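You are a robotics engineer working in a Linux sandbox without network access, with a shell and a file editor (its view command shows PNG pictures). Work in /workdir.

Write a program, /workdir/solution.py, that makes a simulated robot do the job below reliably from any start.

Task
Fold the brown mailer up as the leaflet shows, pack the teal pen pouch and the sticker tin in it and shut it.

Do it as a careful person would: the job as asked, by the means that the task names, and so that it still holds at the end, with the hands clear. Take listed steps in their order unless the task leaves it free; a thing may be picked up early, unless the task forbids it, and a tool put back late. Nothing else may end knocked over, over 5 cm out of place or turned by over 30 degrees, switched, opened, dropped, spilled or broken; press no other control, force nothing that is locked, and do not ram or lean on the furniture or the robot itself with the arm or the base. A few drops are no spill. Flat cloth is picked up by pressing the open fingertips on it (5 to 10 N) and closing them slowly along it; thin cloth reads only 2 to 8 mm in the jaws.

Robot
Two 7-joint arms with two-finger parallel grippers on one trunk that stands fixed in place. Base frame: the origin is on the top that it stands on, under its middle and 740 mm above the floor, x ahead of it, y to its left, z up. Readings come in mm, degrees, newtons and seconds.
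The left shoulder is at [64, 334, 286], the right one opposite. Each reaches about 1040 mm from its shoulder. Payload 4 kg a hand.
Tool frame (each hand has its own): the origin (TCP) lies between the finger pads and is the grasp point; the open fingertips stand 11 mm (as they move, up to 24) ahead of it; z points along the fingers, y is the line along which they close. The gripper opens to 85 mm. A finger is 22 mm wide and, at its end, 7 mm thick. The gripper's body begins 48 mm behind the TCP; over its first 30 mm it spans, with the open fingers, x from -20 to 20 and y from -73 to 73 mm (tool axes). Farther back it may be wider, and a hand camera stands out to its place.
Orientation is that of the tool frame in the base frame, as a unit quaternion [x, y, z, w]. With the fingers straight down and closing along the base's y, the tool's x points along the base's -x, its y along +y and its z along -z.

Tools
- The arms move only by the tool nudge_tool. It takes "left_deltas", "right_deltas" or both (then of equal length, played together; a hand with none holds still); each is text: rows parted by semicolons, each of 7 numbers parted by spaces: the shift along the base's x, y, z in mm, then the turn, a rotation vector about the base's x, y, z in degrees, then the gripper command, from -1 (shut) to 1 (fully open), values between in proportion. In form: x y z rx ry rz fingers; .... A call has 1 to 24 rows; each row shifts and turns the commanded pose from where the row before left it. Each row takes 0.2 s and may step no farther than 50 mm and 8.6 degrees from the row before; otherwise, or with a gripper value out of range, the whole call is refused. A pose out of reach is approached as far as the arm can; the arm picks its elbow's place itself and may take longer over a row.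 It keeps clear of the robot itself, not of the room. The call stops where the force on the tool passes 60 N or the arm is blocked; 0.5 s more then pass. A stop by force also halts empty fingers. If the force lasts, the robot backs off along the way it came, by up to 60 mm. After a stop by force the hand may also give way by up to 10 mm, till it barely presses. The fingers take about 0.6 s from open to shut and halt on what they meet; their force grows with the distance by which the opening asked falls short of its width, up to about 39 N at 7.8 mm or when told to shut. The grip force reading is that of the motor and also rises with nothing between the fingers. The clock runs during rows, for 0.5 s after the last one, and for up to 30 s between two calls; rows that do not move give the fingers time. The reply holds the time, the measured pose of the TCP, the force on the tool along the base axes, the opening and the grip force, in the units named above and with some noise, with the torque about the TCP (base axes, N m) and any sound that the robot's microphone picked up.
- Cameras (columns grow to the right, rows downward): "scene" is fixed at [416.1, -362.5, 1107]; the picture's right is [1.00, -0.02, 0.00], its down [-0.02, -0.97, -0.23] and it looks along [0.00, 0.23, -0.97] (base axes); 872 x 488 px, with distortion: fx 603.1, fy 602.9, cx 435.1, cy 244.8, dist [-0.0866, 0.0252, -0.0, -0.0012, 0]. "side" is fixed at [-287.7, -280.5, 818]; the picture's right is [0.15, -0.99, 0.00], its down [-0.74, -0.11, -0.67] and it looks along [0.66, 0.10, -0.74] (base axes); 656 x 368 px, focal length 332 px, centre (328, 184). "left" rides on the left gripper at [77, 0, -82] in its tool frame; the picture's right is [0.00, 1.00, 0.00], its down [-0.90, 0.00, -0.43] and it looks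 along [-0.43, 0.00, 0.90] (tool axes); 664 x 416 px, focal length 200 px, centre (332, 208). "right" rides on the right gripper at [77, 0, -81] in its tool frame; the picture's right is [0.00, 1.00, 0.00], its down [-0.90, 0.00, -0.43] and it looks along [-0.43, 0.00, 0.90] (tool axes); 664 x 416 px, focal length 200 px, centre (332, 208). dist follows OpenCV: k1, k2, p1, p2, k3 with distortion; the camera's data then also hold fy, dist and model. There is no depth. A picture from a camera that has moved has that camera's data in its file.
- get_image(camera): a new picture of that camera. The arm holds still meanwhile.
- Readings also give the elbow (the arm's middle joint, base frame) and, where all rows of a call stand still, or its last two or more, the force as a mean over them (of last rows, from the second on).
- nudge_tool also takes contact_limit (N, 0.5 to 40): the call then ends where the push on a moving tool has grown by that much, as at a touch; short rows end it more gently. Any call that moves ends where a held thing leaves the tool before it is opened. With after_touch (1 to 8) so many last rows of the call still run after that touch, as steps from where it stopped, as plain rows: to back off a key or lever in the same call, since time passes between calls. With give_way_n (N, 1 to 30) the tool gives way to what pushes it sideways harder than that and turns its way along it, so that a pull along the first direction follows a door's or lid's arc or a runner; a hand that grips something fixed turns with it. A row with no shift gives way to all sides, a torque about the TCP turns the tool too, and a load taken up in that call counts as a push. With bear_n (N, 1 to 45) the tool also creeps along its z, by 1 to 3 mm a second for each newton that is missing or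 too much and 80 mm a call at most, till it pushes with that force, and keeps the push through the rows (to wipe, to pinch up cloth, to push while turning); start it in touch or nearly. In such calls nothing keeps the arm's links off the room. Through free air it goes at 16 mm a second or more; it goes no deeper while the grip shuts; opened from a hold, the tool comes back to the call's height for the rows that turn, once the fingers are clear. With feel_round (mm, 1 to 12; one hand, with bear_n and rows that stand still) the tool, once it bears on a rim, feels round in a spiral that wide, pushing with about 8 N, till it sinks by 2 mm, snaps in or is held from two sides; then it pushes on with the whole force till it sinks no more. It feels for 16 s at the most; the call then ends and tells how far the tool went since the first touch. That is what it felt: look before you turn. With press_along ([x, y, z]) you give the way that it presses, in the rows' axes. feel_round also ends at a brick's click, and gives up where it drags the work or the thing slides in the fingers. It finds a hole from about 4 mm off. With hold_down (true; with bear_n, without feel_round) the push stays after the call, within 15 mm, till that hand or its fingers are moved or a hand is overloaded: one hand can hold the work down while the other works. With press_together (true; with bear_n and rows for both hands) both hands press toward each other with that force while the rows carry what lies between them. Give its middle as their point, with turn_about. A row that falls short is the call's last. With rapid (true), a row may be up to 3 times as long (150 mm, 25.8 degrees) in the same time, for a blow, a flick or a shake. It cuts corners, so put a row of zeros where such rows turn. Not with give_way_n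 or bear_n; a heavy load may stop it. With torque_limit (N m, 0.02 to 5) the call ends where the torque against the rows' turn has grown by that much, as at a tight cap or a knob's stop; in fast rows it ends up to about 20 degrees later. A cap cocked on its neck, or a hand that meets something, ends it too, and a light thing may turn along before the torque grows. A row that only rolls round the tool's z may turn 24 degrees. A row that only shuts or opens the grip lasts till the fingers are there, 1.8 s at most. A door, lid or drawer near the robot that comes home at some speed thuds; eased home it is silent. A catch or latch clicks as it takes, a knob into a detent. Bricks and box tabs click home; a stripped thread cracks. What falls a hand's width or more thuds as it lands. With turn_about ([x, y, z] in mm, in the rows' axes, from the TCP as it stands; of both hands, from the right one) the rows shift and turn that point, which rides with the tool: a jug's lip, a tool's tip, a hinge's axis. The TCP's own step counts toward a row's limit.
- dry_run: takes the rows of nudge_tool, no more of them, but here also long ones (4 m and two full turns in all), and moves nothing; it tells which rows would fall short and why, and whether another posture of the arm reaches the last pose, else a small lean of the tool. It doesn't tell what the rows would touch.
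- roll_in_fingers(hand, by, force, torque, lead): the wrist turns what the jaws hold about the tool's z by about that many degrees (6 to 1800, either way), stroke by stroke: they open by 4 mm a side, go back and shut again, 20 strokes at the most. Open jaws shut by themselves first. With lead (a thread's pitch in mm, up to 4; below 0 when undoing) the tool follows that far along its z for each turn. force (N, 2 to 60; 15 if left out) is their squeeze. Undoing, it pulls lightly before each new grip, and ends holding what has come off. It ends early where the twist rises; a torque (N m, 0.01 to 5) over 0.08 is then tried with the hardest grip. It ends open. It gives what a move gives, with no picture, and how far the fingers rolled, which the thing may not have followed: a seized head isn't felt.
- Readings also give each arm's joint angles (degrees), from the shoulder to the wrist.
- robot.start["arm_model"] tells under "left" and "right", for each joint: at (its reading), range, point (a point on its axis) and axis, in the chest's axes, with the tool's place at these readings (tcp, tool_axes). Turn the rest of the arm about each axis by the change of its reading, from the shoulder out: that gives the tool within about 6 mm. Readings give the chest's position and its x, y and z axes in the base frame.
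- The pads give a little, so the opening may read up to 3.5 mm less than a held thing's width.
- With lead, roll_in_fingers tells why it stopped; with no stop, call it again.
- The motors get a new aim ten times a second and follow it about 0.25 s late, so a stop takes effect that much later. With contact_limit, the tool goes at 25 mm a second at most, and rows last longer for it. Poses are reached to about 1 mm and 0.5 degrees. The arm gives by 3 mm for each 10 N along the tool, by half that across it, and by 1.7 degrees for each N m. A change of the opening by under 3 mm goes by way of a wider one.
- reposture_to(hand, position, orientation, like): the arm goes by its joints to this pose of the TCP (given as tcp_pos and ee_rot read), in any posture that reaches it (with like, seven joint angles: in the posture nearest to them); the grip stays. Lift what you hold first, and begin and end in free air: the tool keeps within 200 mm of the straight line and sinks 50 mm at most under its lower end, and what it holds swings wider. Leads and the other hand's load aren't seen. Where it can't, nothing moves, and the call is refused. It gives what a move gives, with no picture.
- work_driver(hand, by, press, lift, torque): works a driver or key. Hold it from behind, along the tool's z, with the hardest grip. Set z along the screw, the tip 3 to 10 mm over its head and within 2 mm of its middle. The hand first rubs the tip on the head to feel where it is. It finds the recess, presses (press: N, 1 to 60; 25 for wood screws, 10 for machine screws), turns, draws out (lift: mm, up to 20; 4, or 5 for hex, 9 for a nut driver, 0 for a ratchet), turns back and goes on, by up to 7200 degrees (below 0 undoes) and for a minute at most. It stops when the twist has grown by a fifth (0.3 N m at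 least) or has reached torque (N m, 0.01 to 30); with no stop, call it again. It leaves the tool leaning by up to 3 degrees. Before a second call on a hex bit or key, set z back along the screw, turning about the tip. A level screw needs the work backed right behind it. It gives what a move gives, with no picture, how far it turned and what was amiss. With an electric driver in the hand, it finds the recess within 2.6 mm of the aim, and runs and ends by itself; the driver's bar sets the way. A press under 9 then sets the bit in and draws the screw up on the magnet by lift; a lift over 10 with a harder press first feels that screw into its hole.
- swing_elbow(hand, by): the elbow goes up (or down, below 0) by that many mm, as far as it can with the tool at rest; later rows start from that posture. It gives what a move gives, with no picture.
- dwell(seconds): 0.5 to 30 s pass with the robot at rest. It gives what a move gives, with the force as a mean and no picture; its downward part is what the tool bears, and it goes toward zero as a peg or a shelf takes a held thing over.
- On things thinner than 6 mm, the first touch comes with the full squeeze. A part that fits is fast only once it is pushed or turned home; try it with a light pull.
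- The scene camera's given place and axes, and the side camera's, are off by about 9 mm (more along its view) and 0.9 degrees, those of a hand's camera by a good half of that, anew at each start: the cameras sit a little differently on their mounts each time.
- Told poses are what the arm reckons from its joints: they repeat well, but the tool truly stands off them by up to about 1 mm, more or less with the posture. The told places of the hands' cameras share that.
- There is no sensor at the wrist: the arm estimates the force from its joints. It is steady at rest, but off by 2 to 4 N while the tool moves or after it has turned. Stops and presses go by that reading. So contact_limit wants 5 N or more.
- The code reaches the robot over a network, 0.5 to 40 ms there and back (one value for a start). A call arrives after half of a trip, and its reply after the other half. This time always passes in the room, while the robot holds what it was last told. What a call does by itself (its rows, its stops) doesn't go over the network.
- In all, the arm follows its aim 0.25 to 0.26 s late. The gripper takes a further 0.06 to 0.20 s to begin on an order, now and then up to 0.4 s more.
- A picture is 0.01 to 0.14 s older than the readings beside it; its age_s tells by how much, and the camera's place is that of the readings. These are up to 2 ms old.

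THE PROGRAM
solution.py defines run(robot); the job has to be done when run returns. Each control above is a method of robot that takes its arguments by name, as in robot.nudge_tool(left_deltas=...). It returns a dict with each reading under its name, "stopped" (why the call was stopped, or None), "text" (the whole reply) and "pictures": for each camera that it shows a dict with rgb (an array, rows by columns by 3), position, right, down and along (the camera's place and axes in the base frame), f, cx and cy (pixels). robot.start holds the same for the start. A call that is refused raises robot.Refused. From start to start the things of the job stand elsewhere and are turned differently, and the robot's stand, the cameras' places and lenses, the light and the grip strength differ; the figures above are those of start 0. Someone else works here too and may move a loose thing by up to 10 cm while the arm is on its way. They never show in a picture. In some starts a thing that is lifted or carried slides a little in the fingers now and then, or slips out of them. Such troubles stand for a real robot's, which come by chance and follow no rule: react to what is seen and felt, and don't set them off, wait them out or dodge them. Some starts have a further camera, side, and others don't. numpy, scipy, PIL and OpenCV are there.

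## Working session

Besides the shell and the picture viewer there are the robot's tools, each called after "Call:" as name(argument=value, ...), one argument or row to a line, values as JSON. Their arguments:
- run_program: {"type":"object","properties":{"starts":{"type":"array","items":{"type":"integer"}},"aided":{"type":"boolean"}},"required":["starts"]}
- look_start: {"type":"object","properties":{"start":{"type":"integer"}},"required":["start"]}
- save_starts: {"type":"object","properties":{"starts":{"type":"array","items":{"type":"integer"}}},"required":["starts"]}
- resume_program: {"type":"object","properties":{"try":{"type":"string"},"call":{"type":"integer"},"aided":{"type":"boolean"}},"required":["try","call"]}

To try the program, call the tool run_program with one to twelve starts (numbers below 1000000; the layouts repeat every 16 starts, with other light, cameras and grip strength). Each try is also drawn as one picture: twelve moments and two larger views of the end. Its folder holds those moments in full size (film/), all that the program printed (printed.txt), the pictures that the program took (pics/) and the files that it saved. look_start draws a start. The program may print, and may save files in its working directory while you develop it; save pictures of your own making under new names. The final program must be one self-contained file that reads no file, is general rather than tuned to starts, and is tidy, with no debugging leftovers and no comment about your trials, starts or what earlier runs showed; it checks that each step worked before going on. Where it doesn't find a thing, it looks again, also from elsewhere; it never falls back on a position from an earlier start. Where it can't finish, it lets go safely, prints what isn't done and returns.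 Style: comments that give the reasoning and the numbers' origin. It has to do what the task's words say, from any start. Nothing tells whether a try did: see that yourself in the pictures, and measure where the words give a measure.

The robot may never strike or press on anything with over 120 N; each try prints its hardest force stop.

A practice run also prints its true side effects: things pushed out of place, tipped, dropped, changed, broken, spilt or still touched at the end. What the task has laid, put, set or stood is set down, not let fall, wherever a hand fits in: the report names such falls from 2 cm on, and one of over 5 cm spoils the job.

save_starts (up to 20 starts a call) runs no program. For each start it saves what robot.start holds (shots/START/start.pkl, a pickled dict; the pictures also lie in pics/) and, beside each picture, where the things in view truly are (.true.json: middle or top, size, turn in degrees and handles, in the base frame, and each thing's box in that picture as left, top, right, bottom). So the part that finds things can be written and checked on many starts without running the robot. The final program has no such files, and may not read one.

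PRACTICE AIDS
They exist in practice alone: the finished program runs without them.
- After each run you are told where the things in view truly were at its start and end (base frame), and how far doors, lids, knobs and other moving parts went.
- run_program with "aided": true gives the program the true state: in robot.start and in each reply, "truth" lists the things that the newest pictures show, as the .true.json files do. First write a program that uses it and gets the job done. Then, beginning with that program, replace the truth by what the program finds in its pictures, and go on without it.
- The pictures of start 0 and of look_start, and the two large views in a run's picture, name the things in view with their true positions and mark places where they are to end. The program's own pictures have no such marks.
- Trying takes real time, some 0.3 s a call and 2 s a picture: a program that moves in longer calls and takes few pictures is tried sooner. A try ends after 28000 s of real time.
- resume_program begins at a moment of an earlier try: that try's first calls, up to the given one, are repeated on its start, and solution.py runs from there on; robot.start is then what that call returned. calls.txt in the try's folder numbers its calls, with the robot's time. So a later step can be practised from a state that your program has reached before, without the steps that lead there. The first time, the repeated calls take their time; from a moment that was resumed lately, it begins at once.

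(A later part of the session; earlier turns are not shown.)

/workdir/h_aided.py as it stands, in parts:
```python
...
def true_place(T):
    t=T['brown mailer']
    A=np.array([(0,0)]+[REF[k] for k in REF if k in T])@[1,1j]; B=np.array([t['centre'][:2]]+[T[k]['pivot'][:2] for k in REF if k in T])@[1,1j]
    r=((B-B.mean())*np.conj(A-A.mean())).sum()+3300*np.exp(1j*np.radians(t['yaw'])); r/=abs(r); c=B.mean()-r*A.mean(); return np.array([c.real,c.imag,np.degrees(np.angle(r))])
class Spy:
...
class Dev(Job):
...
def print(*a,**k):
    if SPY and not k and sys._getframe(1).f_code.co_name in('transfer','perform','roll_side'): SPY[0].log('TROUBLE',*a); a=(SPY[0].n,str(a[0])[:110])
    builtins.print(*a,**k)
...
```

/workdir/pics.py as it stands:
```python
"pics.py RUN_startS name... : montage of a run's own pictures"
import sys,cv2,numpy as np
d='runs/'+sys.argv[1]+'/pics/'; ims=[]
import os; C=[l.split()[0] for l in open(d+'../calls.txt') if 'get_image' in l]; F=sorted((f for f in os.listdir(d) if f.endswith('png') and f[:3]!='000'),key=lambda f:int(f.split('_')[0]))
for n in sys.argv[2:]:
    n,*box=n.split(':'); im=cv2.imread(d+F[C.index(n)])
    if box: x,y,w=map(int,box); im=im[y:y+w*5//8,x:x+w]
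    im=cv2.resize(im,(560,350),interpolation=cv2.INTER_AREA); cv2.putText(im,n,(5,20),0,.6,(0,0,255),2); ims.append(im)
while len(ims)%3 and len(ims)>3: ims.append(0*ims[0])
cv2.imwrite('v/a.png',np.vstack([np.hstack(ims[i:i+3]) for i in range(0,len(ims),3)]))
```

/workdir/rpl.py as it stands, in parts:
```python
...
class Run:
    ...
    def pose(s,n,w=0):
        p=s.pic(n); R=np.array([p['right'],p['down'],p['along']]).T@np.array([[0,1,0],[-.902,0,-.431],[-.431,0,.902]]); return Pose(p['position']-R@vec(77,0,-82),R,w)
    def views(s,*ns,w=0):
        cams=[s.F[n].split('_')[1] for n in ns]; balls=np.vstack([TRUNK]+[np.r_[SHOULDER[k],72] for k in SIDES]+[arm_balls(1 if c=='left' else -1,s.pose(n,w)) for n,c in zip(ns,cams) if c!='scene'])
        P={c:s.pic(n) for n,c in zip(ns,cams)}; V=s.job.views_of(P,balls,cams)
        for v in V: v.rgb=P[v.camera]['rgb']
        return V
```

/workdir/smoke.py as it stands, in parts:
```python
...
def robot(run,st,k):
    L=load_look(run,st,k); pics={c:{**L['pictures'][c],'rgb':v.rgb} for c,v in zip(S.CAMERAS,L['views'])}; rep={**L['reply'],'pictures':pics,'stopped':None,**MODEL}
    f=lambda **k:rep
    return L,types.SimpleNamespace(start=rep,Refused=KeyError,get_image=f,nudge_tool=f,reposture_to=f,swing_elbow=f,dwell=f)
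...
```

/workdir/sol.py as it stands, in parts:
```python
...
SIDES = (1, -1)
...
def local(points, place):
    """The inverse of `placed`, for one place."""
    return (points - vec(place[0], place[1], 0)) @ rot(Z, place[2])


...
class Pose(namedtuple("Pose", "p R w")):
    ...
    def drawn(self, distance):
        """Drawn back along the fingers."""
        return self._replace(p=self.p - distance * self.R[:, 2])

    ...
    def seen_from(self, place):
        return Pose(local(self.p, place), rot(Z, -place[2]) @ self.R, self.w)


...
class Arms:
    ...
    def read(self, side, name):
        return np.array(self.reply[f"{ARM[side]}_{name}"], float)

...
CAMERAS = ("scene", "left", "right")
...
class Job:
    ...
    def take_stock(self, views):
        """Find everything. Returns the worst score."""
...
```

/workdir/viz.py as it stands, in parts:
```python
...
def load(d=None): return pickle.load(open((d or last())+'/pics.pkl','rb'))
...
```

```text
truly, parts that move: brown mailer right front ear turns from 90 (shut) to 0 (open) degrees: -0 at the start, -39.5 to 150.4 on the way, 89.5 at the end; brown mailer front wall turns from 90 (shut) to 0 (open) degrees: -0 at the start, -0 to 149.6 on the way, 91.2 at the end; brown mailer right outer wall turns from 90 (shut) to 0 (open) degrees: -0 at the start, -0 to 90.4 on the way, 89.6 at the end; brown mailer right wall top turns from 90 (shut) to 0 (open) degrees: 0 at the start, 0 to 99.5 on the way, 92.6 at the end; brown mailer left front ear turns from 90 (shut) to 0 (open) degrees: -0 at the start, -39.5 to 149.6 on the way, 89.5 at the end; brown mailer right inner wall turns from 90 (shut) to 0 (open) degrees: 0 at the start, -0.3 to 109.7 on the way, 86.8 at the end; brown mailer left inner wall turns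 from 90 (shut) to 0 (open) degrees: 0 at the start, 0 to 109.9 on the way, 88.1 at the end; brown mailer left wall top turns from 90 (shut) to 0 (open) degrees: 0 at the start, 0 to 95 on the way, 91.2 at the end

start 904: the program ran to its end; ended at 861 s after 506 calls; force stops 0; side effects: none; picture: runs/087_start904/film.png
truly, at the start (base frame, mm): brown mailer middle [202.0, 75.0, 2.0], turned 116.0 degrees; teal pen pouch middle [155.0, -310.0, 11.0], turned 9.0 degrees; brown mailer inside top [198.0, 73.0, 3.0], turned 116.0 degrees; sticker tin middle [214.0, 342.0, 9.0], turned -158.0 degrees; brown mailer left front ear middle [332.0, 5.0, 2.0], turned to -0.0 degrees (shut 90.0, open 0.0); brown mailer left wall top middle [274.0, -74.0, 2.0], turned to 0.0 degrees (shut 90.0, open 0.0); brown mailer left inner wall middle [289.0, -104.0, 2.0], turned to 0.0 degrees (shut 90.0, open 0.0); brown mailer left outer wall middle [259.0, -42.0, 2.0], turned to -0.0 degrees (shut 90.0, open 0.0); brown mailer front wall middle [281.0, 113.0, 2.0], turned to 0.0 degrees (shut 90.0, open 0.0); brown mailer left back ear middle [177.0, -71.0, 2.0], turned to 0.0 degrees (shut 90.0, open 0.0); brown mailer back wall middle [123.0, 36.0, 2.0], turned to -0.0 degrees (shut 90.0, open 0.0); brown mailer left lid wing middle [93.0, -101.0, 2.0], turned to 0.0 degrees (shut 90.0, open 0.0); brown mailer right front ear middle [227.0, 220.0, 2.0], turned to -0.0 degrees (shut 90.0, open 0.0); brown mailer right outer wall middle [145.0, 191.0, 2.0], turned to -0.0 degrees (shut 90.0, open 0.0); brown mailer lid middle [45.0, -2.0, 2.0], turned to -0.0 degrees (shut 90.0, open 0.0); brown mailer right back ear middle [72.0, 144.0, 2.0],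 turned to 0.0 degrees (shut 90.0, open 0.0)
truly, at the end (base frame, mm): brown mailer middle [302.0, -1.0, 2.0], turned 87.0 degrees; teal pen pouch middle [309.0, -1.0, 14.0], turned -4.0 degrees; brown mailer inside top [298.0, 0.0, 3.0], turned 87.0 degrees; sticker tin middle [309.0, -1.0, 34.0], turned -122.0 degrees; brown mailer right wall top middle [308.0, 94.0, 64.0], turned to 92.7 degrees (shut 90.0, open 0.0); brown mailer left wall top middle [296.0, -96.0, 64.0], turned to 91.7 degrees (shut 90.0, open 0.0); brown mailer right lid wing middle [305.0, 87.0, 42.0], turned to 88.9 degrees (shut 90.0, open 0.0); brown mailer left lid wing middle [295.0, -88.0, 43.0], turned to 88.9 degrees (shut 90.0, open 0.0); brown mailer right outer wall middle [308.0, 98.0, 33.0], turned to 89.6 degrees (shut 90.0, open 0.0); brown mailer left outer wall middle [296.0, -99.0, 33.0], turned to 89.6 degrees (shut 90.0, open 0.0); brown mailer right inner wall middle [307.0, 91.0, 33.0], turned to 86.6 degrees (shut 90.0, open 0.0); brown mailer left inner wall middle [296.0, -92.0, 33.0], turned to 87.6 degrees (shut 90.0, open 0.0); brown mailer right front ear middle [338.0, 92.0, 31.0], turned to 89.5 degrees (shut 90.0, open 0.0); brown mailer left front ear middle [327.0, -97.0, 31.0], turned to 89.5 degrees (shut 90.0, open 0.0); brown mailer right back ear middle [276.0, 96.0, 32.0], turned to 89.5 degrees (shut 90.0, open 0.0); brown mailer left back ear middle [264.0, -94.0, 32.0], turned to 89.5 degrees (shut 90.0, open 0.0)
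truly, parts that move: brown mailer left front ear turns from 90 (shut) to 0 (open) degrees: -0 at the start, -43.8 to 151.3 on the way, 89.5 at the end; brown mailer left wall top turns from 90 (shut) to 0 (open) degrees: 0 at the start, -0.5 to 94.8 on the way, 91.7 at the end; brown mailer left inner wall turns from 90 (shut) to 0 (open) degrees: 0 at the start, 0 to 109.4 on the way, 87.6 at the end; brown mailer left outer wall turns from 90 (shut) to 0 (open) degrees: -0 at the start, -0 to 90.4 on the way, 89.6 at the end; brown mailer front wall turns from 90 (shut) to 0 (open) degrees: 0 at the start, 0 to 150.7 on the way, 91.2 at the end; brown mailer left back ear turns from 90 (shut) to 0 (open) degrees: 0 at the start, 0 to 170.3 on the way, 89.5 at the end; brown mailer back wall turns from 90 (shut) to 0 (open) degrees: -0 at the start, -0 to 89.1 on the way, 89.1 at the end; brown mailer left lid wing turns from 90 (shut) to 0 (open) degrees: 0 at the start, 0 to 96.3 on the way, 88.9 at the end

start 910: the program ran to its end; ended at 906 s after 547 calls; force stops 0; side effects: none; picture: runs/087_start910/film.png
truly, at the start (base frame, mm): brown mailer middle [138.0, 160.0, 2.0], turned 129.0 degrees; teal pen pouch middle [72.0, 545.0, 11.0], turned 164.0 degrees; brown mailer inside top [135.0, 157.0, 3.0], turned 129.0 degrees; sticker tin middle [37.0, -133.0, 9.0], turned -142.0 degrees; mailer leaflet middle [454.0, 195.0, 133.0], turned -73.0 degrees; brown mailer left inner wall middle [264.0, 6.0, 2.0], turned to 0.0 degrees (shut 90.0, open 0.0); brown mailer left wall top middle [242.0, 32.0, 2.0], turned to 0.0 degrees (shut 90.0, open 0.0); brown mailer left front ear middle [281.0, 122.0, 2.0], turned to -0.0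 degrees (shut 90.0, open 0.0); brown mailer left outer wall middle [220.0, 59.0, 2.0], turned to -0.0 degrees (shut 90.0, open 0.0); brown mailer left back ear middle [147.0, 12.0, 2.0], turned to 0.0 degrees (shut 90.0, open 0.0); brown mailer front wall middle [206.0, 215.0, 2.0], turned to 0.0 degrees (shut 90.0, open 0.0); brown mailer left lid wing middle [72.0, -36.0, 2.0], turned to 0.0 degrees (shut 90.0, open 0.0); brown mailer back wall middle [70.0, 104.0, 2.0], turned to -0.0 degrees (shut 90.0, open 0.0)
truly, at the end (base frame, mm): brown mailer middle [334.0, -176.0, 2.0], turned 95.0 degrees; teal pen pouch middle [337.0, -174.0, 14.0], turned 5.0 degrees; sticker tin middle [339.0, -175.0, 34.0], turned -37.0 degrees; brown mailer left wall top middle [342.0, -271.0, 64.0], turned to 91.1 degrees (shut 90.0, open 0.0); brown mailer right wall top middle [325.0, -81.0, 64.0], turned to 91.9 degrees (shut 90.0, open 0.0); brown mailer left lid wing middle [340.0, -263.0, 42.0], turned to 88.9 degrees (shut 90.0, open 0.0); brown mailer right lid wing middle [324.0, -89.0, 42.0], turned to 88.9 degrees (shut 90.0, open 0.0); brown mailer left outer wall middle [343.0, -274.0, 33.0], turned to 89.6 degrees (shut 90.0, open 0.0); brown mailer right outer wall middle [325.0, -78.0, 33.0], turned to 89.6 degrees (shut 90.0, open 0.0); brown mailer left inner wall middle [342.0, -267.0, 33.0], turned to 88.3 degrees (shut 90.0, open 0.0); brown mailer right inner wall middle [325.0, -85.0, 33.0], turned to 87.5 degrees (shut 90.0, open 0.0); brown mailer left front ear middle [373.0, -268.0, 31.0], turned to 89.5 degrees (shut 90.0, open 0.0); brown mailer left back ear middle [311.0, -274.0, 32.0], turned to 89.5 degrees (shut 90.0, open 0.0); brown mailer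 right back ear middle [293.0, -84.0, 32.0], turned to 89.5 degrees (shut 90.0, open 0.0); brown mailer lid middle [331.0, -176.0, 65.0], turned to 90.1 degrees (shut 90.0, open 0.0); brown mailer tuck flap middle [386.0, -171.0, 38.0], turned to 89.5 degrees (shut 90.0, open 0.0)
truly, parts that move: brown mailer left inner wall turns from 90 (shut) to 0 (open) degrees: 0 at the start, -0.2 to 99.5 on the way, 88.3 at the end; brown mailer left wall top turns from 90 (shut) to 0 (open) degrees: 0 at the start, -0.1 to 99.4 on the way, 91.1 at the end; brown mailer left front ear turns from 90 (shut) to 0 (open) degrees: -0 at the start, -45.2 to 149.4 on the way, 89.5 at the end; brown mailer left outer wall turns from 90 (shut) to 0 (open) degrees: -0 at the start, -0 to 90.4 on the way, 89.6 at the end; brown mailer left back ear turns from 90 (shut) to 0 (open) degrees: 0 at the start, 0 to 169.8 on the way, 89.5 at the end; brown mailer front wall turns from 90 (shut) to 0 (open) degrees: 0 at the start, 0 to 151.1 on the way, 91.2 at the end; brown mailer left lid wing turns from 90 (shut) to 0 (open) degrees: 0 at the start, 0 to 95.2 on the way, 88.9 at the end; brown mailer back wall turns from 90 (shut) to 0 (open) degrees: -0 at the start, -0.1 to 89.1 on the way, 89.1 at the end

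start 896: the program ran to its end; ended at 779 s after 461 calls; force stops 0; side effects: none; picture: runs/087_start896/film.png
truly, at the start (base frame, mm): brown mailer middle [431.0, -230.0, 2.0], turned -29.0 degrees; teal pen pouch middle [18.0, -120.0, 11.0], turned 90.0 degrees; brown mailer inside top [433.0, -227.0, 3.0], turned -29.0 degrees; sticker tin middle [822.0, -46.0, 9.0], turned 119.0 degrees; mailer leaflet middle [440.0, 177.0, 133.0], turned -12.0 degrees; brown mailer tuck flap middle [557.0, -6.0, 2.0], turned to -0.0 degrees (shut 90.0, open 0.0); brown mailer lid middle [516.0, -78.0, 2.0], turned to -0.0 degrees (shut 90.0, open 0.0); brown mailer left lid wing middle [420.0, -24.0, 2.0], turned to 0.0 degrees (shut 90.0, open 0.0); brown mailer front wall middle [388.0, -307.0, 2.0], turned to 0.0 degrees (shut 90.0, open 0.0); brown mailer right lid wing middle [613.0, -132.0, 2.0], turned to 0.0 degrees (shut 90.0, open 0.0); brown mailer right front ear middle [493.0, -365.0, 2.0], turned to -0.0 degrees (shut 90.0, open 0.0); brown mailer back wall middle [474.0, -154.0, 2.0], turned to -0.0 degrees (shut 90.0, open 0.0); brown mailer left back ear middle [369.0, -96.0, 2.0], turned to 0.0 degrees (shut 90.0, open 0.0); brown mailer right outer wall middle [544.0, -294.0, 2.0], turned to -0.0 degrees (shut 90.0, open 0.0); brown mailer right wall top middle [575.0, -311.0, 2.0], turned to 0.0 degrees (shut 90.0, open 0.0); brown mailer left front ear middle [284.0, -247.0, 2.0], turned to -0.0 degrees (shut 90.0, open 0.0)
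truly, at the end (base frame, mm): brown mailer middle [324.0, -139.0, 2.0], turned 100.0 degrees; teal pen pouch middle [338.0, -141.0, 14.0], turned -172.0 degrees; brown mailer inside top [320.0, -140.0, 3.0], turned 100.0 degrees; sticker tin middle [336.0, -141.0, 34.0], turned -93.0 degrees; brown mailer left wall top middle [339.0, -233.0, 65.0], turned to 90.8 degrees (shut 90.0, open 0.0); brown mailer right wall top middle [308.0, -45.0, 65.0], turned to 89.6 degrees (shut 90.0, open 0.0); brown mailer left lid wing middle [336.0, -226.0, 41.0], turned to 89.0 degrees (shut 90.0, open 0.0); brown mailer right lid wing middle [307.0, -53.0, 41.0], turned to 89.0 degrees (shut 90.0, open 0.0); brown mailer left outer wall middle [340.0, -236.0, 33.0], turned to 89.6 degrees (shut 90.0, open 0.0); brown mailer right outer wall middle [307.0, -42.0, 33.0], turned to 89.6 degrees (shut 90.0, open 0.0); brown mailer left inner wall middle [339.0, -229.0, 33.0], turned to 88.6 degrees (shut 90.0, open 0.0); brown mailer right inner wall middle [309.0, -49.0, 34.0], turned to 89.8 degrees (shut 90.0, open 0.0); brown mailer left front ear middle [370.0, -228.0, 31.0], turned to 89.5 degrees (shut 90.0, open 0.0); brown mailer right front ear middle [338.0, -40.0, 31.0], turned to 89.5 degrees (shut 90.0, open 0.0); brown mailer left back ear middle [308.0, -238.0, 32.0], turned to 89.5 degrees (shut 90.0, open 0.0); brown mailer right back ear middle [277.0, -50.0, 32.0], turned to 89.5 degrees (shut 90.0, open 0.0)
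truly, parts that move: brown mailer tuck flap turns from 90 (shut) to 0 (open) degrees: -0 at the start, -0.8 to 116.1 on the way, 88.2 at the end; brown mailer lid turns from 90 (shut) to 0 (open) degrees: -0 at the start, -1.6 to 95.9 on the way, 91.4 at the end; brown mailer left lid wing turns from 90 (shut) to 0 (open) degrees: 0 at the start, 0 to 96.4 on the way, 89 at the end; brown mailer front wall turns from 90 (shut) to 0 (open) degrees: 0 at the start, 0 to 149.5 on the way, 91.2 at the end; brown mailer right lid wing turns from 90 (shut) to 0 (open) degrees: 0 at the start, 0 to 96.2 on the way, 89 at the end; brown mailer right front ear turns from 90 (shut) to 0 (open) degrees: -0 at the start, -38.8 to 149.9 on the way, 89.5 at the end; brown mailer back wall turns from 90 (shut) to 0 (open) degrees: -0 at the start, -0 to 89.2 on the way, 89.2 at the end; brown mailer left back ear turns from 90 (shut) to 0 (open) degrees: 0 at the start, 0 to 170.1 on the way, 89.5 at the end

start 898: the program ran to its end; ended at 759 s after 465 calls; force stops 0; side effects: none; picture: runs/087_start898/film.png
truly, at the start (base frame, mm): brown mailer middle [248.0, 216.0, 2.0], turned 168.0 degrees; teal pen pouch middle [652.0, 155.0, 11.0], turned -116.0 degrees; brown mailer inside top [247.0, 213.0, 3.0], turned 168.0 degrees; sticker tin middle [17.0, 133.0, 9.0], turned 137.0 degrees; mailer leaflet middle [304.0, -178.0, 133.0], turned -180.0 degrees; brown mailer left lid wing middle [318.0, 22.0, 2.0], turned to 0.0 degrees (shut 90.0, open 0.0); brown mailer left back ear middle [347.0, 106.0, 2.0], turned to 0.0 degrees (shut 90.0, open 0.0); brown mailer lid middle [210.0, 46.0, 2.0], turned to -0.0 degrees (shut 90.0, open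 0.0); brown mailer left wall top middle [409.0, 181.0, 2.0], turned to 0.0 degrees (shut 90.0, open 0.0); brown mailer left inner wall middle [442.0, 174.0, 2.0], turned to 0.0 degrees (shut 90.0, open 0.0); brown mailer tuck flap middle [193.0, -35.0, 2.0], turned to -0.0 degrees (shut 90.0, open 0.0); brown mailer left outer wall middle [375.0, 188.0, 2.0], turned to -0.0 degrees (shut 90.0, open 0.0); brown mailer back wall middle [229.0, 130.0, 2.0], turned to -0.0 degrees (shut 90.0, open 0.0); brown mailer left front ear middle [384.0, 275.0, 2.0], turned to -0.0 degrees (shut 90.0, open 0.0); brown mailer right lid wing middle [103.0, 69.0, 2.0], turned to 0.0 degrees (shut 90.0, open 0.0); brown mailer right back ear middle [112.0, 158.0, 2.0], turned to 0.0 degrees (shut 90.0, open 0.0)
truly, at the end (base frame, mm): brown mailer middle [326.0, 143.0, 2.0], turned 77.0 degrees; teal pen pouch middle [333.0, 141.0, 14.0], turned -11.0 degrees; brown mailer inside top [322.0, 144.0, 3.0], turned 77.0 degrees; sticker tin middle [330.0, 145.0, 34.0], turned -145.0 degrees; brown mailer right wall top middle [348.0, 236.0, 64.0], turned to 92.7 degrees (shut 90.0, open 0.0); brown mailer left wall top middle [305.0, 50.0, 64.0], turned to 91.2 degrees (shut 90.0, open 0.0); brown mailer right lid wing middle [344.0, 228.0, 42.0], turned to 88.9 degrees (shut 90.0, open 0.0); brown mailer left lid wing middle [305.0, 58.0, 42.0], turned to 89.0 degrees (shut 90.0, open 0.0); brown mailer right outer wall middle [348.0, 239.0, 33.0], turned to 89.6 degrees (shut 90.0, open 0.0); brown mailer left outer wall middle [304.0, 47.0, 33.0], turned to 89.6 degrees (shut 90.0, open 0.0); brown mailer right inner wall middle [347.0, 232.0, 33.0], turned to 86.7 degrees (shut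 90.0, open 0.0); brown mailer left inner wall middle [306.0, 54.0, 33.0], turned to 88.1 degrees (shut 90.0, open 0.0); brown mailer right front ear middle [378.0, 229.0, 31.0], turned to 89.5 degrees (shut 90.0, open 0.0); brown mailer left front ear middle [335.0, 43.0, 31.0], turned to 89.5 degrees (shut 90.0, open 0.0); brown mailer right back ear middle [317.0, 243.0, 32.0], turned to 89.5 degrees (shut 90.0, open 0.0); brown mailer left back ear middle [274.0, 57.0, 32.0], turned to 89.5 degrees (shut 90.0, open 0.0)
truly, parts that move: brown mailer left lid wing turns from 90 (shut) to 0 (open) degrees: 0 at the start, 0 to 97 on the way, 89 at the end; brown mailer left back ear turns from 90 (shut) to 0 (open) degrees: 0 at the start, 0 to 168.9 on the way, 89.5 at the end; brown mailer lid turns from 90 (shut) to 0 (open) degrees: -0 at the start, -1.4 to 92.4 on the way, 90.3 at the end; brown mailer left wall top turns from 90 (shut) to 0 (open) degrees: 0 at the start, -0.2 to 95.6 on the way, 91.2 at the end; brown mailer left inner wall turns from 90 (shut) to 0 (open) degrees: 0 at the start, -0.6 to 110.4 on the way, 88.1 at the end; brown mailer tuck flap turns from 90 (shut) to 0 (open) degrees: -0 at the start, -0.7 to 114.1 on the way, 89.3 at the end; brown mailer left outer wall turns from 90 (shut) to 0 (open) degrees: -0 at the start, -0 to 90.4 on the way, 89.6 at the end; brown mailer back wall turns from 90 (shut) to 0 (open) degrees: -0 at the start, -0 to 89.1 on the way, 89.1 at the end

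start 897: the program ran to its end; ended at 725 s after 443 calls; force stops 0; side effects: none; picture: runs/087_start897/film.png
truly, at the start (base frame, mm): brown mailer middle [252.0, -183.0, 2.0], turned 125.0 degrees; teal pen pouch middle [182.0, -568.0, 11.0], turned -44.0 degrees; brown mailer inside top [249.0, -186.0, 3.0], turned 125.0 degrees; sticker tin middle [260.0, 86.0, 9.0], turned 59.0 degrees; brown mailer left front ear middle [392.0, -233.0, 2.0], turned to -0.0 degrees (shut 90.0, open 0.0); brown mailer front wall middle [324.0, -133.0, 2.0], turned to 0.0 degrees (shut 90.0, open 0.0); brown mailer right front ear middle [255.0, -36.0, 2.0], turned to -0.0 degrees (shut 90.0, open 0.0); brown mailer left outer wall middle [326.0, -290.0, 2.0], turned to -0.0 degrees (shut 90.0, open 0.0); brown mailer left wall top middle [346.0, -319.0, 2.0], turned to -0.0 degrees (shut 90.0, open 0.0); brown mailer left inner wall middle [366.0, -347.0, 2.0], turned to -0.0 degrees (shut 90.0, open 0.0)
truly, at the end (base frame, mm): brown mailer middle [323.0, -140.0, 2.0], turned 99.0 degrees; teal pen pouch middle [336.0, -142.0, 14.0], turned -171.0 degrees; brown mailer inside top [319.0, -141.0, 3.0], turned 99.0 degrees; sticker tin middle [332.0, -139.0, 34.0], turned 152.0 degrees; brown mailer right wall top middle [308.0, -46.0, 65.0], turned to 90.5 degrees (shut 90.0, open 0.0); brown mailer left wall top middle [339.0, -234.0, 64.0], turned to 92.1 degrees (shut 90.0, open 0.0); brown mailer right lid wing middle [307.0, -54.0, 42.0], turned to 88.9 degrees (shut 90.0, open 0.0); brown mailer left lid wing middle [336.0, -227.0, 42.0], turned to 88.9 degrees (shut 90.0, open 0.0); brown mailer right outer wall middle [307.0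, -43.0, 33.0], turned to 89.6 degrees (shut 90.0, open 0.0); brown mailer left outer wall middle [339.0, -237.0, 33.0], turned to 89.6 degrees (shut 90.0, open 0.0); brown mailer right inner wall middle [308.0, -50.0, 34.0], turned to 88.9 degrees (shut 90.0, open 0.0); brown mailer left inner wall middle [338.0, -230.0, 33.0], turned to 87.3 degrees (shut 90.0, open 0.0); brown mailer right front ear middle [338.0, -41.0, 31.0], turned to 89.5 degrees (shut 90.0, open 0.0); brown mailer left front ear middle [369.0, -229.0, 31.0], turned to 89.5 degrees (shut 90.0, open 0.0); brown mailer right back ear middle [276.0, -51.0, 32.0], turned to 89.5 degrees (shut 90.0, open 0.0); brown mailer left back ear middle [307.0, -239.0, 32.0], turned to 89.5 degrees (shut 90.0, open 0.0)
truly, parts that move: brown mailer left front ear turns from 90 (shut) to 0 (open) degrees: -0 at the start, -27.9 to 151.1 on the way, 89.5 at the end; brown mailer front wall turns from 90 (shut) to 0 (open) degrees: 0 at the start, 0 to 146.9 on the way, 91.2 at the end; brown mailer right front ear turns from 90 (shut) to 0 (open) degrees: -0 at the start, -27.9 to 148.9 on the way, 89.5 at the end; brown mailer left outer wall turns from 90 (shut) to 0 (open) degrees: -0 at the start, -0 to 90.4 on the way, 89.6 at the end; brown mailer left wall top turns from 90 (shut) to 0 (open) degrees: -0 at the start, -0 to 93.6 on the way, 92.1 at the end; brown mailer left inner wall turns from 90 (shut) to 0 (open) degrees: -0 at the start, -0 to 102.2 on the way, 87.3 at the end; brown mailer left back ear turns from 90 (shut) to 0 (open) degrees: 0 at the start, 0 to 169.9 on the way, 89.5 at the end; brown mailer back wall turns from 90 (shut) to 0 (open) degrees: -0 at the start, -0 to 89.1 on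 the way, 89.1 at the end
sticker tin: it does not sit well in the fingers

start 901: the program ran to its end; ended at 399 s after 158 calls; force stops 0; side effects: none; picture: runs/087_start901/film.png
truly, at the start (base frame, mm): brown mailer middle [215.0, 11.0, 2.0], turned 65.0 degrees; teal pen pouch middle [196.0, -263.0, 11.0], turned 156.0 degrees; brown mailer inside top [211.0, 13.0, 3.0], turned 65.0 degrees; sticker tin middle [214.0, 285.0, 9.0], turned -171.0 degrees; brown mailer front wall middle [294.0, -26.0, 2.0], turned to 0.0 degrees (shut 90.0, open 0.0); brown mailer right inner wall middle [299.0, 192.0, 2.0], turned to 0.0 degrees (shut 90.0, open 0.0); brown mailer left front ear middle [242.0, -134.0, 2.0], turned to -0.0 degrees (shut 90.0, open 0.0); brown mailer right wall top middle [284.0, 161.0, 2.0], turned to 0.0 degrees (shut 90.0, open 0.0); brown mailer right front ear middle [344.0, 83.0, 2.0], turned to -0.0 degrees (shut 90.0, open 0.0); brown mailer right outer wall middle [270.0, 129.0, 2.0], turned to -0.0 degrees (shut 90.0, open 0.0); brown mailer left outer wall middle [160.0, -107.0, 2.0], turned to -0.0 degrees (shut 90.0, open 0.0); brown mailer left wall top middle [145.0, -138.0, 2.0], turned to 0.0 degrees (shut 90.0, open 0.0); brown mailer right back ear middle [187.0, 157.0, 2.0], turned to 0.0 degrees (shut 90.0, open 0.0); brown mailer left inner wall middle [130.0, -169.0, 2.0], turned to 0.0 degrees (shut 90.0, open 0.0); brown mailer back wall middle [135.0, 48.0, 2.0], turned to -0.0 degrees (shut 90.0, open 0.0); brown mailer left back ear middle [85.0, -61.0, 2.0], turned to 0.0 degrees (shut 90.0, open 0.0)
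truly, at the end (base frame, mm): brown mailer middle [215.0, 9.0, 2.0], turned 65.0 degrees; teal pen pouch middle [275.0, -562.0, 11.0], turned 146.0 degrees; brown mailer inside top [212.0, 10.0, 3.0], turned 65.0 degrees; sticker tin middle [214.0, 285.0, 9.0], turned -171.0 degrees; brown mailer front wall middle [295.0, -28.0, 2.0], turned to 0.0 degrees (shut 90.0, open 0.0); brown mailer back wall middle [135.0, 46.0, 2.0], turned to 0.0 degrees (shut 90.0, open 0.0); brown mailer left front ear middle [243.0, -137.0, 2.0], turned to 0.0 degrees (shut 90.0, open 0.0); brown mailer left back ear middle [86.0, -64.0, 2.0], turned to 0.0 degrees (shut 90.0, open 0.0); brown mailer left outer wall middle [160.0, -109.0, 2.0], turned to 0.0 degrees (shut 90.0, open 0.0); brown mailer left wall top middle [146.0, -141.0, 2.0], turned to -0.0 degrees (shut 90.0, open 0.0); brown mailer lid middle [57.0, 82.0, 2.0], turned to -0.0 degrees (shut 90.0, open 0.0); brown mailer right back ear middle [187.0, 154.0, 2.0], turned to 0.0 degrees (shut 90.0, open 0.0); brown mailer right front ear middle [344.0, 81.0, 2.0], turned to -0.0 degrees (shut 90.0, open 0.0); brown mailer right outer wall middle [270.0, 127.0, 2.0], turned to 0.0 degrees (shut 90.0, open 0.0); brown mailer left lid wing middle [10.0, -18.0, 2.0], turned to 0.0 degrees (shut 90.0, open 0.0); brown mailer left inner wall middle [131.0, -172.0, 2.0], turned to -0.0 degrees (shut 90.0, open 0.0)
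truly, parts that move: brown mailer front wall turns from 90 (shut) to 0 (open) degrees: 0 at the start, 0 to 0 on the way, 0 at the end; brown mailer right inner wall turns from 90 (shut) to 0 (open) degrees: 0 at the start, 0 to 0 on the way, 0 at the end; brown mailer left front ear turns from 90 (shut) to 0 (open) degrees: -0 at the start, -0 to -0 on the way, 0 at the end; brown mailer right wall top turns from 90 (shut) to 0 (open) degrees: 0 at the start, 0 to 0 on the way, 0 at the end; brown mailer right front ear turns from 90 (shut) to 0 (open) degrees: -0 at the start, -0 to -0 on the way, -0 at the end; brown mailer right outer wall turns from 90 (shut) to 0 (open) degrees: -0 at the start, -0 to -0 on the way, 0 at the end; brown mailer left outer wall turns from 90 (shut) to 0 (open) degrees: -0 at the start, -0 to -0 on the way, 0 at the end; brown mailer left wall top turns from 90 (shut) to 0 (open) degrees: 0 at the start, 0 to 0 on the way, -0 at the end
pen pouch: it has been moved
Stopped: could not fold the front wall. Not done: fold the front wall, fold the left back ear, fold the right back ear, fold the front ears, raise the back wall, fold the left side, fold the right side, pack the pen pouch, pack the sticker tin, crease the tuck flap, fold the wings in, shut the lid, press the box square.

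start 903: the program ran to its end; ended at 847 s after 520 calls; force stops 0; side effects: none; picture: runs/087_start903/film.png
truly, at the start (base frame, mm): brown mailer middle [186.0, 14.0, 2.0], turned 86.0 degrees; teal pen pouch middle [8.0, -208.0, 11.0], turned 74.0 degrees; brown mailer inside top [182.0, 14.0, 3.0], turned 86.0 degrees; sticker tin middle [226.0, 371.0, 9.0], turned -145.0 degrees; brown mailer front wall middle [274.0, 8.0, 2.0], turned to 0.0 degrees (shut 90.0, open 0.0); brown mailer left front ear middle [264.0, -112.0, 2.0], turned to -0.0 degrees (shut 90.0, open 0.0); brown mailer right front ear middle [282.0, 127.0, 2.0], turned to -0.0 degrees (shut 90.0, open 0.0); brown mailer right inner wall middle [201.0, 213.0, 2.0], turned to 0.0 degrees (shut 90.0, open 0.0); brown mailer left outer wall middle [177.0, -116.0, 2.0], turned to -0.0 degrees (shut 90.0, open 0.0); brown mailer right wall top middle [199.0, 179.0, 2.0], turned to 0.0 degrees (shut 90.0, open 0.0); brown mailer left wall top middle [174.0, -150.0, 2.0], turned to 0.0 degrees (shut 90.0, open 0.0); brown mailer right outer wall middle [196.0, 144.0, 2.0], turned to -0.0 degrees (shut 90.0, open 0.0); brown mailer left inner wall middle [171.0, -184.0, 2.0], turned to 0.0 degrees (shut 90.0, open 0.0); brown mailer back wall middle [98.0, 21.0, 2.0], turned to -0.0 degrees (shut 90.0, open 0.0); brown mailer left back ear middle [91.0, -99.0, 2.0], turned to 0.0 degrees (shut 90.0, open 0.0); brown mailer right back ear middle [109.0, 140.0, 2.0], turned to 0.0 degrees (shut 90.0, open 0.0)
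truly, at the end (base frame, mm): brown mailer middle [299.0, 0.0, 2.0], turned 86.0 degrees; teal pen pouch middle [304.0, -1.0, 14.0], turned -3.0 degrees; brown mailer inside top [295.0, 0.0, 3.0], turned 86.0 degrees; brown mailer right wall top middle [306.0, 95.0, 64.0], turned to 92.1 degrees (shut 90.0, open 0.0); brown mailer left wall top middle [292.0, -95.0, 64.0], turned to 91.3 degrees (shut 90.0, open 0.0); brown mailer right lid wing middle [303.0, 87.0, 42.0], turned to 88.9 degrees (shut 90.0, open 0.0); brown mailer left lid wing middle [291.0, -87.0, 42.0], turned to 89.0 degrees (shut 90.0, open 0.0); brown mailer right outer wall middle [306.0, 98.0, 33.0], turned to 89.6 degrees (shut 90.0, open 0.0); brown mailer left outer wall middle [292.0, -98.0, 33.0], turned to 89.6 degrees (shut 90.0, open 0.0); brown mailer right inner wall middle [305.0, 91.0, 33.0], turned to 87.2 degrees (shut 90.0, open 0.0); brown mailer left inner wall middle [293.0, -91.0, 33.0], turned to 88.0 degrees (shut 90.0, open 0.0); brown mailer right front ear middle [336.0, 93.0, 31.0], turned to 89.5 degrees (shut 90.0, open 0.0); brown mailer left front ear middle [323.0, -97.0, 31.0], turned to 89.5 degrees (shut 90.0, open 0.0); brown mailer right back ear middle [274.0, 97.0, 32.0], turned to 89.5 degrees (shut 90.0, open 0.0); brown mailer left back ear middle [261.0, -93.0, 32.0], turned to 89.5 degrees (shut 90.0, open 0.0); brown mailer lid middle [297.0, 0.0, 65.0], turned to 90.4 degrees (shut 90.0, open 0.0)
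truly, parts that move: brown mailer front wall turns from 90 (shut) to 0 (open) degrees: 0 at the start, 0 to 149.2 on the way, 91.2 at the end; brown mailer left front ear turns from 90 (shut) to 0 (open) degrees: -0 at the start, -37.6 to 149.3 on the way, 89.5 at the end; brown mailer right front ear turns from 90 (shut) to 0 (open) degrees: -0 at the start, -37.6 to 149.8 on the way, 89.5 at the end; brown mailer right inner wall turns from 90 (shut) to 0 (open) degrees: 0 at the start, -0.2 to 109.9 on the way, 87.2 at the end; brown mailer left outer wall turns from 90 (shut) to 0 (open) degrees: -0 at the start, -0 to 90.4 on the way, 89.6 at the end; brown mailer right wall top turns from 90 (shut) to 0 (open) degrees: 0 at the start, 0 to 99.6 on the way, 92.1 at the end; brown mailer left wall top turns from 90 (shut) to 0 (open) degrees: 0 at the start, -0.5 to 95.1 on the way, 91.3 at the end; brown mailer right outer wall turns from 90 (shut) to 0 (open) degrees: -0 at the start, -0 to 90.4 on the way, 89.6 at the end
sticker tin: it has been moved

start 907: the program ran to its end; ended at 688 s after 424 calls; force stops 0; side effects: none; picture: runs/087_start907/film.png
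truly, at the start (base frame, mm): brown mailer middle [254.0, -154.0, 2.0], turned 115.0 degrees; teal pen pouch middle [228.0, -517.0, 11.0], turned -48.0 degrees; brown mailer inside top [250.0, -155.0, 3.0], turned 115.0 degrees; sticker tin middle [145.0, 171.0, 9.0], turned 133.0 degrees; brown mailer front wall middle [333.0, -117.0, 2.0], turned to 0.0 degrees (shut 90.0, open 0.0); brown mailer right front ear middle [282.0, -8.0, 2.0], turned to -0.0 degrees (shut 90.0, open 0.0); brown mailer right outer wall middle [199.0, -36.0, 2.0], turned to -0.0 degrees (shut 90.0, open 0.0); brown mailer left front ear middle [382.0, -226.0, 2.0], turned to -0.0 degrees (shut 90.0, open 0.0); brown mailer right wall top middle [184.0, -4.0, 2.0], turned to 0.0 degrees (shut 90.0, open 0.0); brown mailer right inner wall middle [170.0, 27.0, 2.0], turned to 0.0 degrees (shut 90.0, open 0.0); brown mailer left outer wall middle [308.0, -272.0, 2.0], turned to -0.0 degrees (shut 90.0, open 0.0); brown mailer back wall middle [173.0, -191.0, 2.0], turned to -0.0 degrees (shut 90.0, open 0.0); brown mailer right back ear middle [125.0, -81.0, 2.0], turned to 0.0 degrees (shut 90.0, open 0.0); brown mailer left wall top middle [323.0, -303.0, 2.0], turned to 0.0 degrees (shut 90.0, open 0.0); brown mailer left inner wall middle [337.0, -334.0, 2.0], turned to 0.0 degrees (shut 90.0, open 0.0); brown mailer left back ear middle [225.0, -299.0, 2.0], turned to 0.0 degrees (shut 90.0, open 0.0)
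truly, at the end (base frame, mm): brown mailer middle [320.0, -141.0, 2.0], turned 99.0 degrees; teal pen pouch middle [325.0, -144.0, 14.0], turned -171.0 degrees; brown mailer inside top [316.0, -141.0, 3.0], turned 99.0 degrees; sticker tin middle [326.0, -142.0, 34.0], turned -128.0 degrees; brown mailer right wall top middle [306.0, -47.0, 65.0], turned to 88.4 degrees (shut 90.0, open 0.0); brown mailer left wall top middle [335.0, -235.0, 65.0], turned to 89.4 degrees (shut 90.0, open 0.0); brown mailer right lid wing middle [305.0, -55.0, 42.0], turned to 89.0 degrees (shut 90.0, open 0.0); brown mailer left lid wing middle [331.0, -228.0, 42.0], turned to 89.0 degrees (shut 90.0, open 0.0); brown mailer right outer wall middle [305.0, -43.0, 33.0], turned to 89.6 degrees (shut 90.0, open 0.0); brown mailer left outer wall middle [335.0, -238.0, 33.0], turned to 89.6 degrees (shut 90.0, open 0.0); brown mailer right inner wall middle [306.0, -50.0, 34.0], turned to 90.9 degrees (shut 90.0, open 0.0); brown mailer left inner wall middle [334.0, -231.0, 34.0], turned to 90.0 degrees (shut 90.0, open 0.0); brown mailer right front ear middle [336.0, -42.0, 31.0], turned to 89.5 degrees (shut 90.0, open 0.0); brown mailer left front ear middle [365.0, -230.0, 31.0], turned to 89.5 degrees (shut 90.0, open 0.0); brown mailer right back ear middle [274.0, -52.0, 32.0], turned to 89.5 degrees (shut 90.0, open 0.0); brown mailer left back ear middle [303.0, -240.0, 32.0], turned to 89.5 degrees (shut 90.0, open 0.0)
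truly, parts that move: brown mailer front wall turns from 90 (shut) to 0 (open) degrees: 0 at the start, -0.1 to 148 on the way, 91.2 at the end; brown mailer right front ear turns from 90 (shut) to 0 (open) degrees: -0 at the start, -32.5 to 151.2 on the way, 89.5 at the end; brown mailer right outer wall turns from 90 (shut) to 0 (open) degrees: -0 at the start, -0 to 90.4 on the way, 89.6 at the end; brown mailer left front ear turns from 90 (shut) to 0 (open) degrees: -0 at the start, -32.5 to 149.7 on the way, 89.5 at the end; brown mailer right wall top turns from 90 (shut) to 0 (open) degrees: 0 at the start, -0.4 to 99 on the way, 88.4 at the end; brown mailer right inner wall turns from 90 (shut) to 0 (open) degrees: 0 at the start, 0 to 108.9 on the way, 90.9 at the end; brown mailer left outer wall turns from 90 (shut) to 0 (open) degrees: -0 at the start, -0 to 90.1 on the way, 89.6 at the end; brown mailer back wall turns from 90 (shut) to 0 (open) degrees: -0 at the start, -0.1 to 89.1 on the way, 89.1 at the end

start 909: the program ran to its end; ended at 738 s after 441 calls; force stops 0; side effects: none; picture: runs/087_start909/film.png
truly, at the start (base frame, mm): brown mailer middle [232.0, -146.0, 2.0], turned 102.0 degrees; teal pen pouch middle [177.0, -606.0, 11.0], turned -32.0 degrees; brown mailer inside top [228.0, -147.0, 3.0], turned 102.0 degrees; sticker tin middle [120.0, 110.0, 9.0], turned 75.0 degrees; brown mailer front wall middle [318.0, -128.0, 2.0], turned to 0.0 degrees (shut 90.0, open 0.0); brown mailer right front ear middle [292.0, -11.0, 2.0], turned to -0.0 degrees (shut 90.0, open 0.0); brown mailer left front ear middle [342.0, -246.0, 2.0], turned to -0.0 degrees (shut 90.0, open 0.0); brown mailer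 right outer wall middle [205.0, -19.0, 2.0], turned to -0.0 degrees (shut 90.0, open 0.0); brown mailer left outer wall middle [259.0, -274.0, 2.0], turned to -0.0 degrees (shut 90.0, open 0.0); brown mailer right wall top middle [198.0, 15.0, 2.0], turned to 0.0 degrees (shut 90.0, open 0.0); brown mailer left wall top middle [266.0, -308.0, 2.0], turned to 0.0 degrees (shut 90.0, open 0.0); brown mailer right inner wall middle [190.0, 48.0, 2.0], turned to 0.0 degrees (shut 90.0, open 0.0); brown mailer left inner wall middle [273.0, -341.0, 2.0], turned to 0.0 degrees (shut 90.0, open 0.0); brown mailer back wall middle [146.0, -165.0, 2.0], turned to -0.0 degrees (shut 90.0, open 0.0); brown mailer right back ear middle [122.0, -47.0, 2.0], turned to 0.0 degrees (shut 90.0, open 0.0); brown mailer left back ear middle [172.0, -282.0, 2.0], turned to 0.0 degrees (shut 90.0, open 0.0)
truly, at the end (base frame, mm): brown mailer middle [327.0, -141.0, 2.0], turned 99.0 degrees; teal pen pouch middle [333.0, -145.0, 14.0], turned -171.0 degrees; brown mailer inside top [323.0, -141.0, 3.0], turned 99.0 degrees; sticker tin middle [331.0, -141.0, 34.0], turned 147.0 degrees; brown mailer right wall top middle [311.0, -47.0, 64.0], turned to 91.8 degrees (shut 90.0, open 0.0); brown mailer left wall top middle [343.0, -235.0, 64.0], turned to 92.8 degrees (shut 90.0, open 0.0); brown mailer right lid wing middle [311.0, -55.0, 41.0], turned to 89.0 degrees (shut 90.0, open 0.0); brown mailer left lid wing middle [339.0, -227.0, 41.0], turned to 89.0 degrees (shut 90.0, open 0.0); brown mailer right outer wall middle [311.0, -43.0, 33.0], turned to 89.6 degrees (shut 90.0, open 0.0); brown mailer left outer wall middle [343.0, -238.0, 33.0], turned to 89.6 degrees (shut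 90.0, open 0.0); brown mailer right inner wall middle [312.0, -51.0, 33.0], turned to 87.5 degrees (shut 90.0, open 0.0); brown mailer left inner wall middle [342.0, -231.0, 33.0], turned to 86.6 degrees (shut 90.0, open 0.0); brown mailer right front ear middle [342.0, -42.0, 31.0], turned to 89.5 degrees (shut 90.0, open 0.0); brown mailer left front ear middle [373.0, -229.0, 31.0], turned to 89.5 degrees (shut 90.0, open 0.0); brown mailer right back ear middle [280.0, -52.0, 32.0], turned to 89.5 degrees (shut 90.0, open 0.0); brown mailer left back ear middle [311.0, -240.0, 32.0], turned to 89.5 degrees (shut 90.0, open 0.0)
truly, parts that move: brown mailer front wall turns from 90 (shut) to 0 (open) degrees: 0 at the start, 0 to 148.6 on the way, 91.2 at the end; brown mailer right front ear turns from 90 (shut) to 0 (open) degrees: -0 at the start, -35 to 149.3 on the way, 89.5 at the end; brown mailer left front ear turns from 90 (shut) to 0 (open) degrees: -0 at the start, -35 to 150.3 on the way, 89.5 at the end; brown mailer right outer wall turns from 90 (shut) to 0 (open) degrees: -0 at the start, -0 to 90.4 on the way, 89.6 at the end; brown mailer left outer wall turns from 90 (shut) to 0 (open) degrees: -0 at the start, -0 to 90.1 on the way, 89.6 at the end; brown mailer right wall top turns from 90 (shut) to 0 (open) degrees: 0 at the start, 0 to 99.5 on the way, 91.8 at the end; brown mailer left wall top turns from 90 (shut) to 0 (open) degrees: 0 at the start, 0 to 95.1 on the way, 92.8 at the end; brown mailer right inner wall turns from 90 (shut) to 0 (open) degrees: 0 at the start, 0 to 107.7 on the way, 87.5 at the end
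```

```bash
cd /workdir; awk '{printf "%s:%s:%s ", $1,$2,substr($4,1,3)}' runs/087_start901/calls.txt | head -c 1100; echo; cat > q3.py <<'E'
from rpl import *
import pickle
r=Run('087_start901'); j=r.job; print(j.take_stock(r.views(4,5,6)),j.place,j.room.edges)
pickle.dump((j.colours,vars(j.mounts),vars(j.room)),open('cal901.pkl','wb'))
for n in r.F:
    if 20<n<70 and 'scene' not in r.F[n]: p=r.pose(n); print(n,r.F[n],p.p,local(p.p,(215,10,65)))
E
python3 q3.py
```

```text
1:1.2:rep 2:2.3:rep 3:3.4:rep 4:4.6:rep 5:5.7:rep 6:6.9:rep 7:8.2:nud 8:16.6:rep 9:26.2:rep 10:26.2:get 11:26.3:get 12:26.3:get 13:45.8:nud 14:45.9:get 15:47.8:nud 16:47.8:get 17:48.9:nud 18:49.8:nud 19:49.8:get 20:52.8:nud 21:52.9:get 22:54.4:nud 23:54.4:get 24:55.8:nud 25:57.4:nud 26:58.3:nud 27:62.3:nud 28:63.7:nud 29:64.8:nud 30:66.9:nud 31:66.9:get 32:71.1:nud 33:75.7:nud 34:75.8:get 35:75.8:get 36:75.8:get 37:80.8:nud 38:82.5:nud 39:83.5:nud 40:85.1:nud 41:87.8:nud 42:89.1:nud 43:89.1:get 44:89.1:get 45:89.1:get 46:90.4:nud 47:91.9:nud 48:95.4:nud 49:98.5:nud 50:129.0:dwe 51:131.0:nud 52:132.4:nud 53:132.4:get 54:132.4:get 55:132.4:get 56:139.9:nud 57:142.6:nud 58:142.6:get 59:142.6:get 60:142.6:get 61:144.2:nud 62:145.9:nud 63:147.1:nud 64:148.6:nud 65:151.3:nud 66:152.6:nud 67:152.6:get 68:152.6:get 69:152.6:get 70:154.1:nud 71:155.6:nud 72:159.1:nud 73:162.2:nud 74:192.7:dwe 75:194.6:nud 76:195.9:nud 77:195.9:get 78:195.9:get 79:195.9:get 80:204.0:nud 81:206.7:nud 82:206.7:get 83:206.8:get 84:206.8:get 85:208.3:nud 86:210.0:nud 87:211.1:nud 88:212.6:nud 89:215.3:nud 90:216.8Traceback (most recent call last):
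  File "/workdir/q3.py", line 3, in <module>
    r=Run('087_start901'); j=r.job; print(j.take_stock(r.views(4,5,6)),j.place,j.room.edges)
                                                       ~~~~~~~^^^^^^^
  File "/workdir/rpl.py", line 14, in views
    cams=[s.F[n].split('_')[1] for n in ns]; balls=np.vstack([TRUNK]+[np.r_[SHOULDER[k],72] for k in SIDES]+[arm_balls(1 if c=='left' else -1,s.pose(n,w)) for n,c in zip(ns,cams) if c!='scene'])
          ~~~^^^
KeyError: 4
```

```bash
cd /workdir && sed -i 's/views(4,5,6)/views(10,11,12)/' q3.py && python3 q3.py; python3 pics.py 087_start901 34 35 36 43 44 45
```

```text
0.48186687 [216.1  14.7  64.3] [(array([1., 0.]), np.float64(392.0), np.False_), (array([0., 1.]), np.float64(664.0), np.True_), (array([-1.,  0.]), np.float64(447.0), np.True_), (array([-0., -1.]), np.float64(640.0), np.True_)]
21 026_right [ 217.3 -233.6   99.7] [-219.9 -105.    99.7]
23 028_right [ 217.7 -236.3   49.7] [-222.1 -106.5   49.7]
31 038_right [ 294.6 -530.8  120.4] [-456.5 -300.7  120.4]
35 043_left [179.5   0.6 115.9] [-23.5  28.2 115.9]
36 044_right [338.3 -75.  113.7] [ -24.9 -147.7  113.7]
44 054_left [178.8   0.8  25.9] [-23.6  28.9  25.9]
45 055_right [336.7 -74.9  65.8] [ -25.5 -146.2   65.8]
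54 066_left [178.7  -1.5 126.1] [-25.8  28.  126.1]
55 067_right [338.2 -76.7 123.7] [ -26.6 -148.3  123.7]
59 072_left [180.   -1.9 117.3] [-25.6  26.7 117.3]
60 073_right [338.1 -77.1 113.8] [ -26.9 -148.4  113.8]
68 082_left [179.2  -1.3  26.1] [-25.3  27.7  26.1]
69 083_right [337.4 -77.2  65.3] [ -27.3 -147.8   65.3]
```

View /workdir/v/a.png

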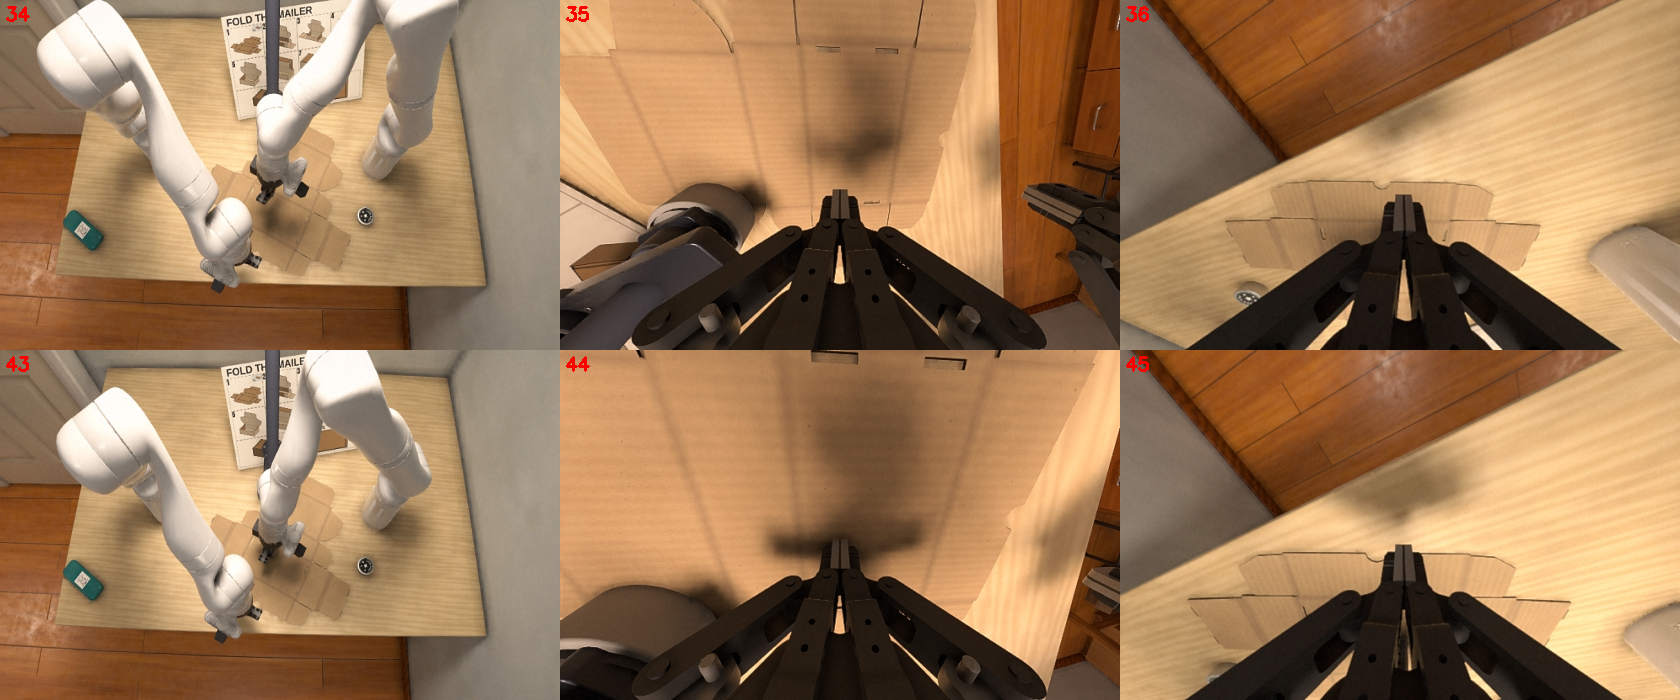

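```bash
cd /workdir && cat > z4.py <<'E'
def run(robot):
    robot.start.setdefault('arm_model',pickle.load(open('/workdir/shots/0/start.pkl','rb'))['arm_model'])
    spy=Spy(robot); job=spy.job=Dev(spy)
    for c in CAMERAS: spy.get_image(camera=c)
    P=true_place(spy.T); print(P)
    for s in SIDES: print(s,job.arms.pose(s).drawn(-24).seen_from(P).p,job.arms.read(s,'wrist_force'))
E
./mk h_aided.py h_resume.py z4.py
```

```text
(no output)
```

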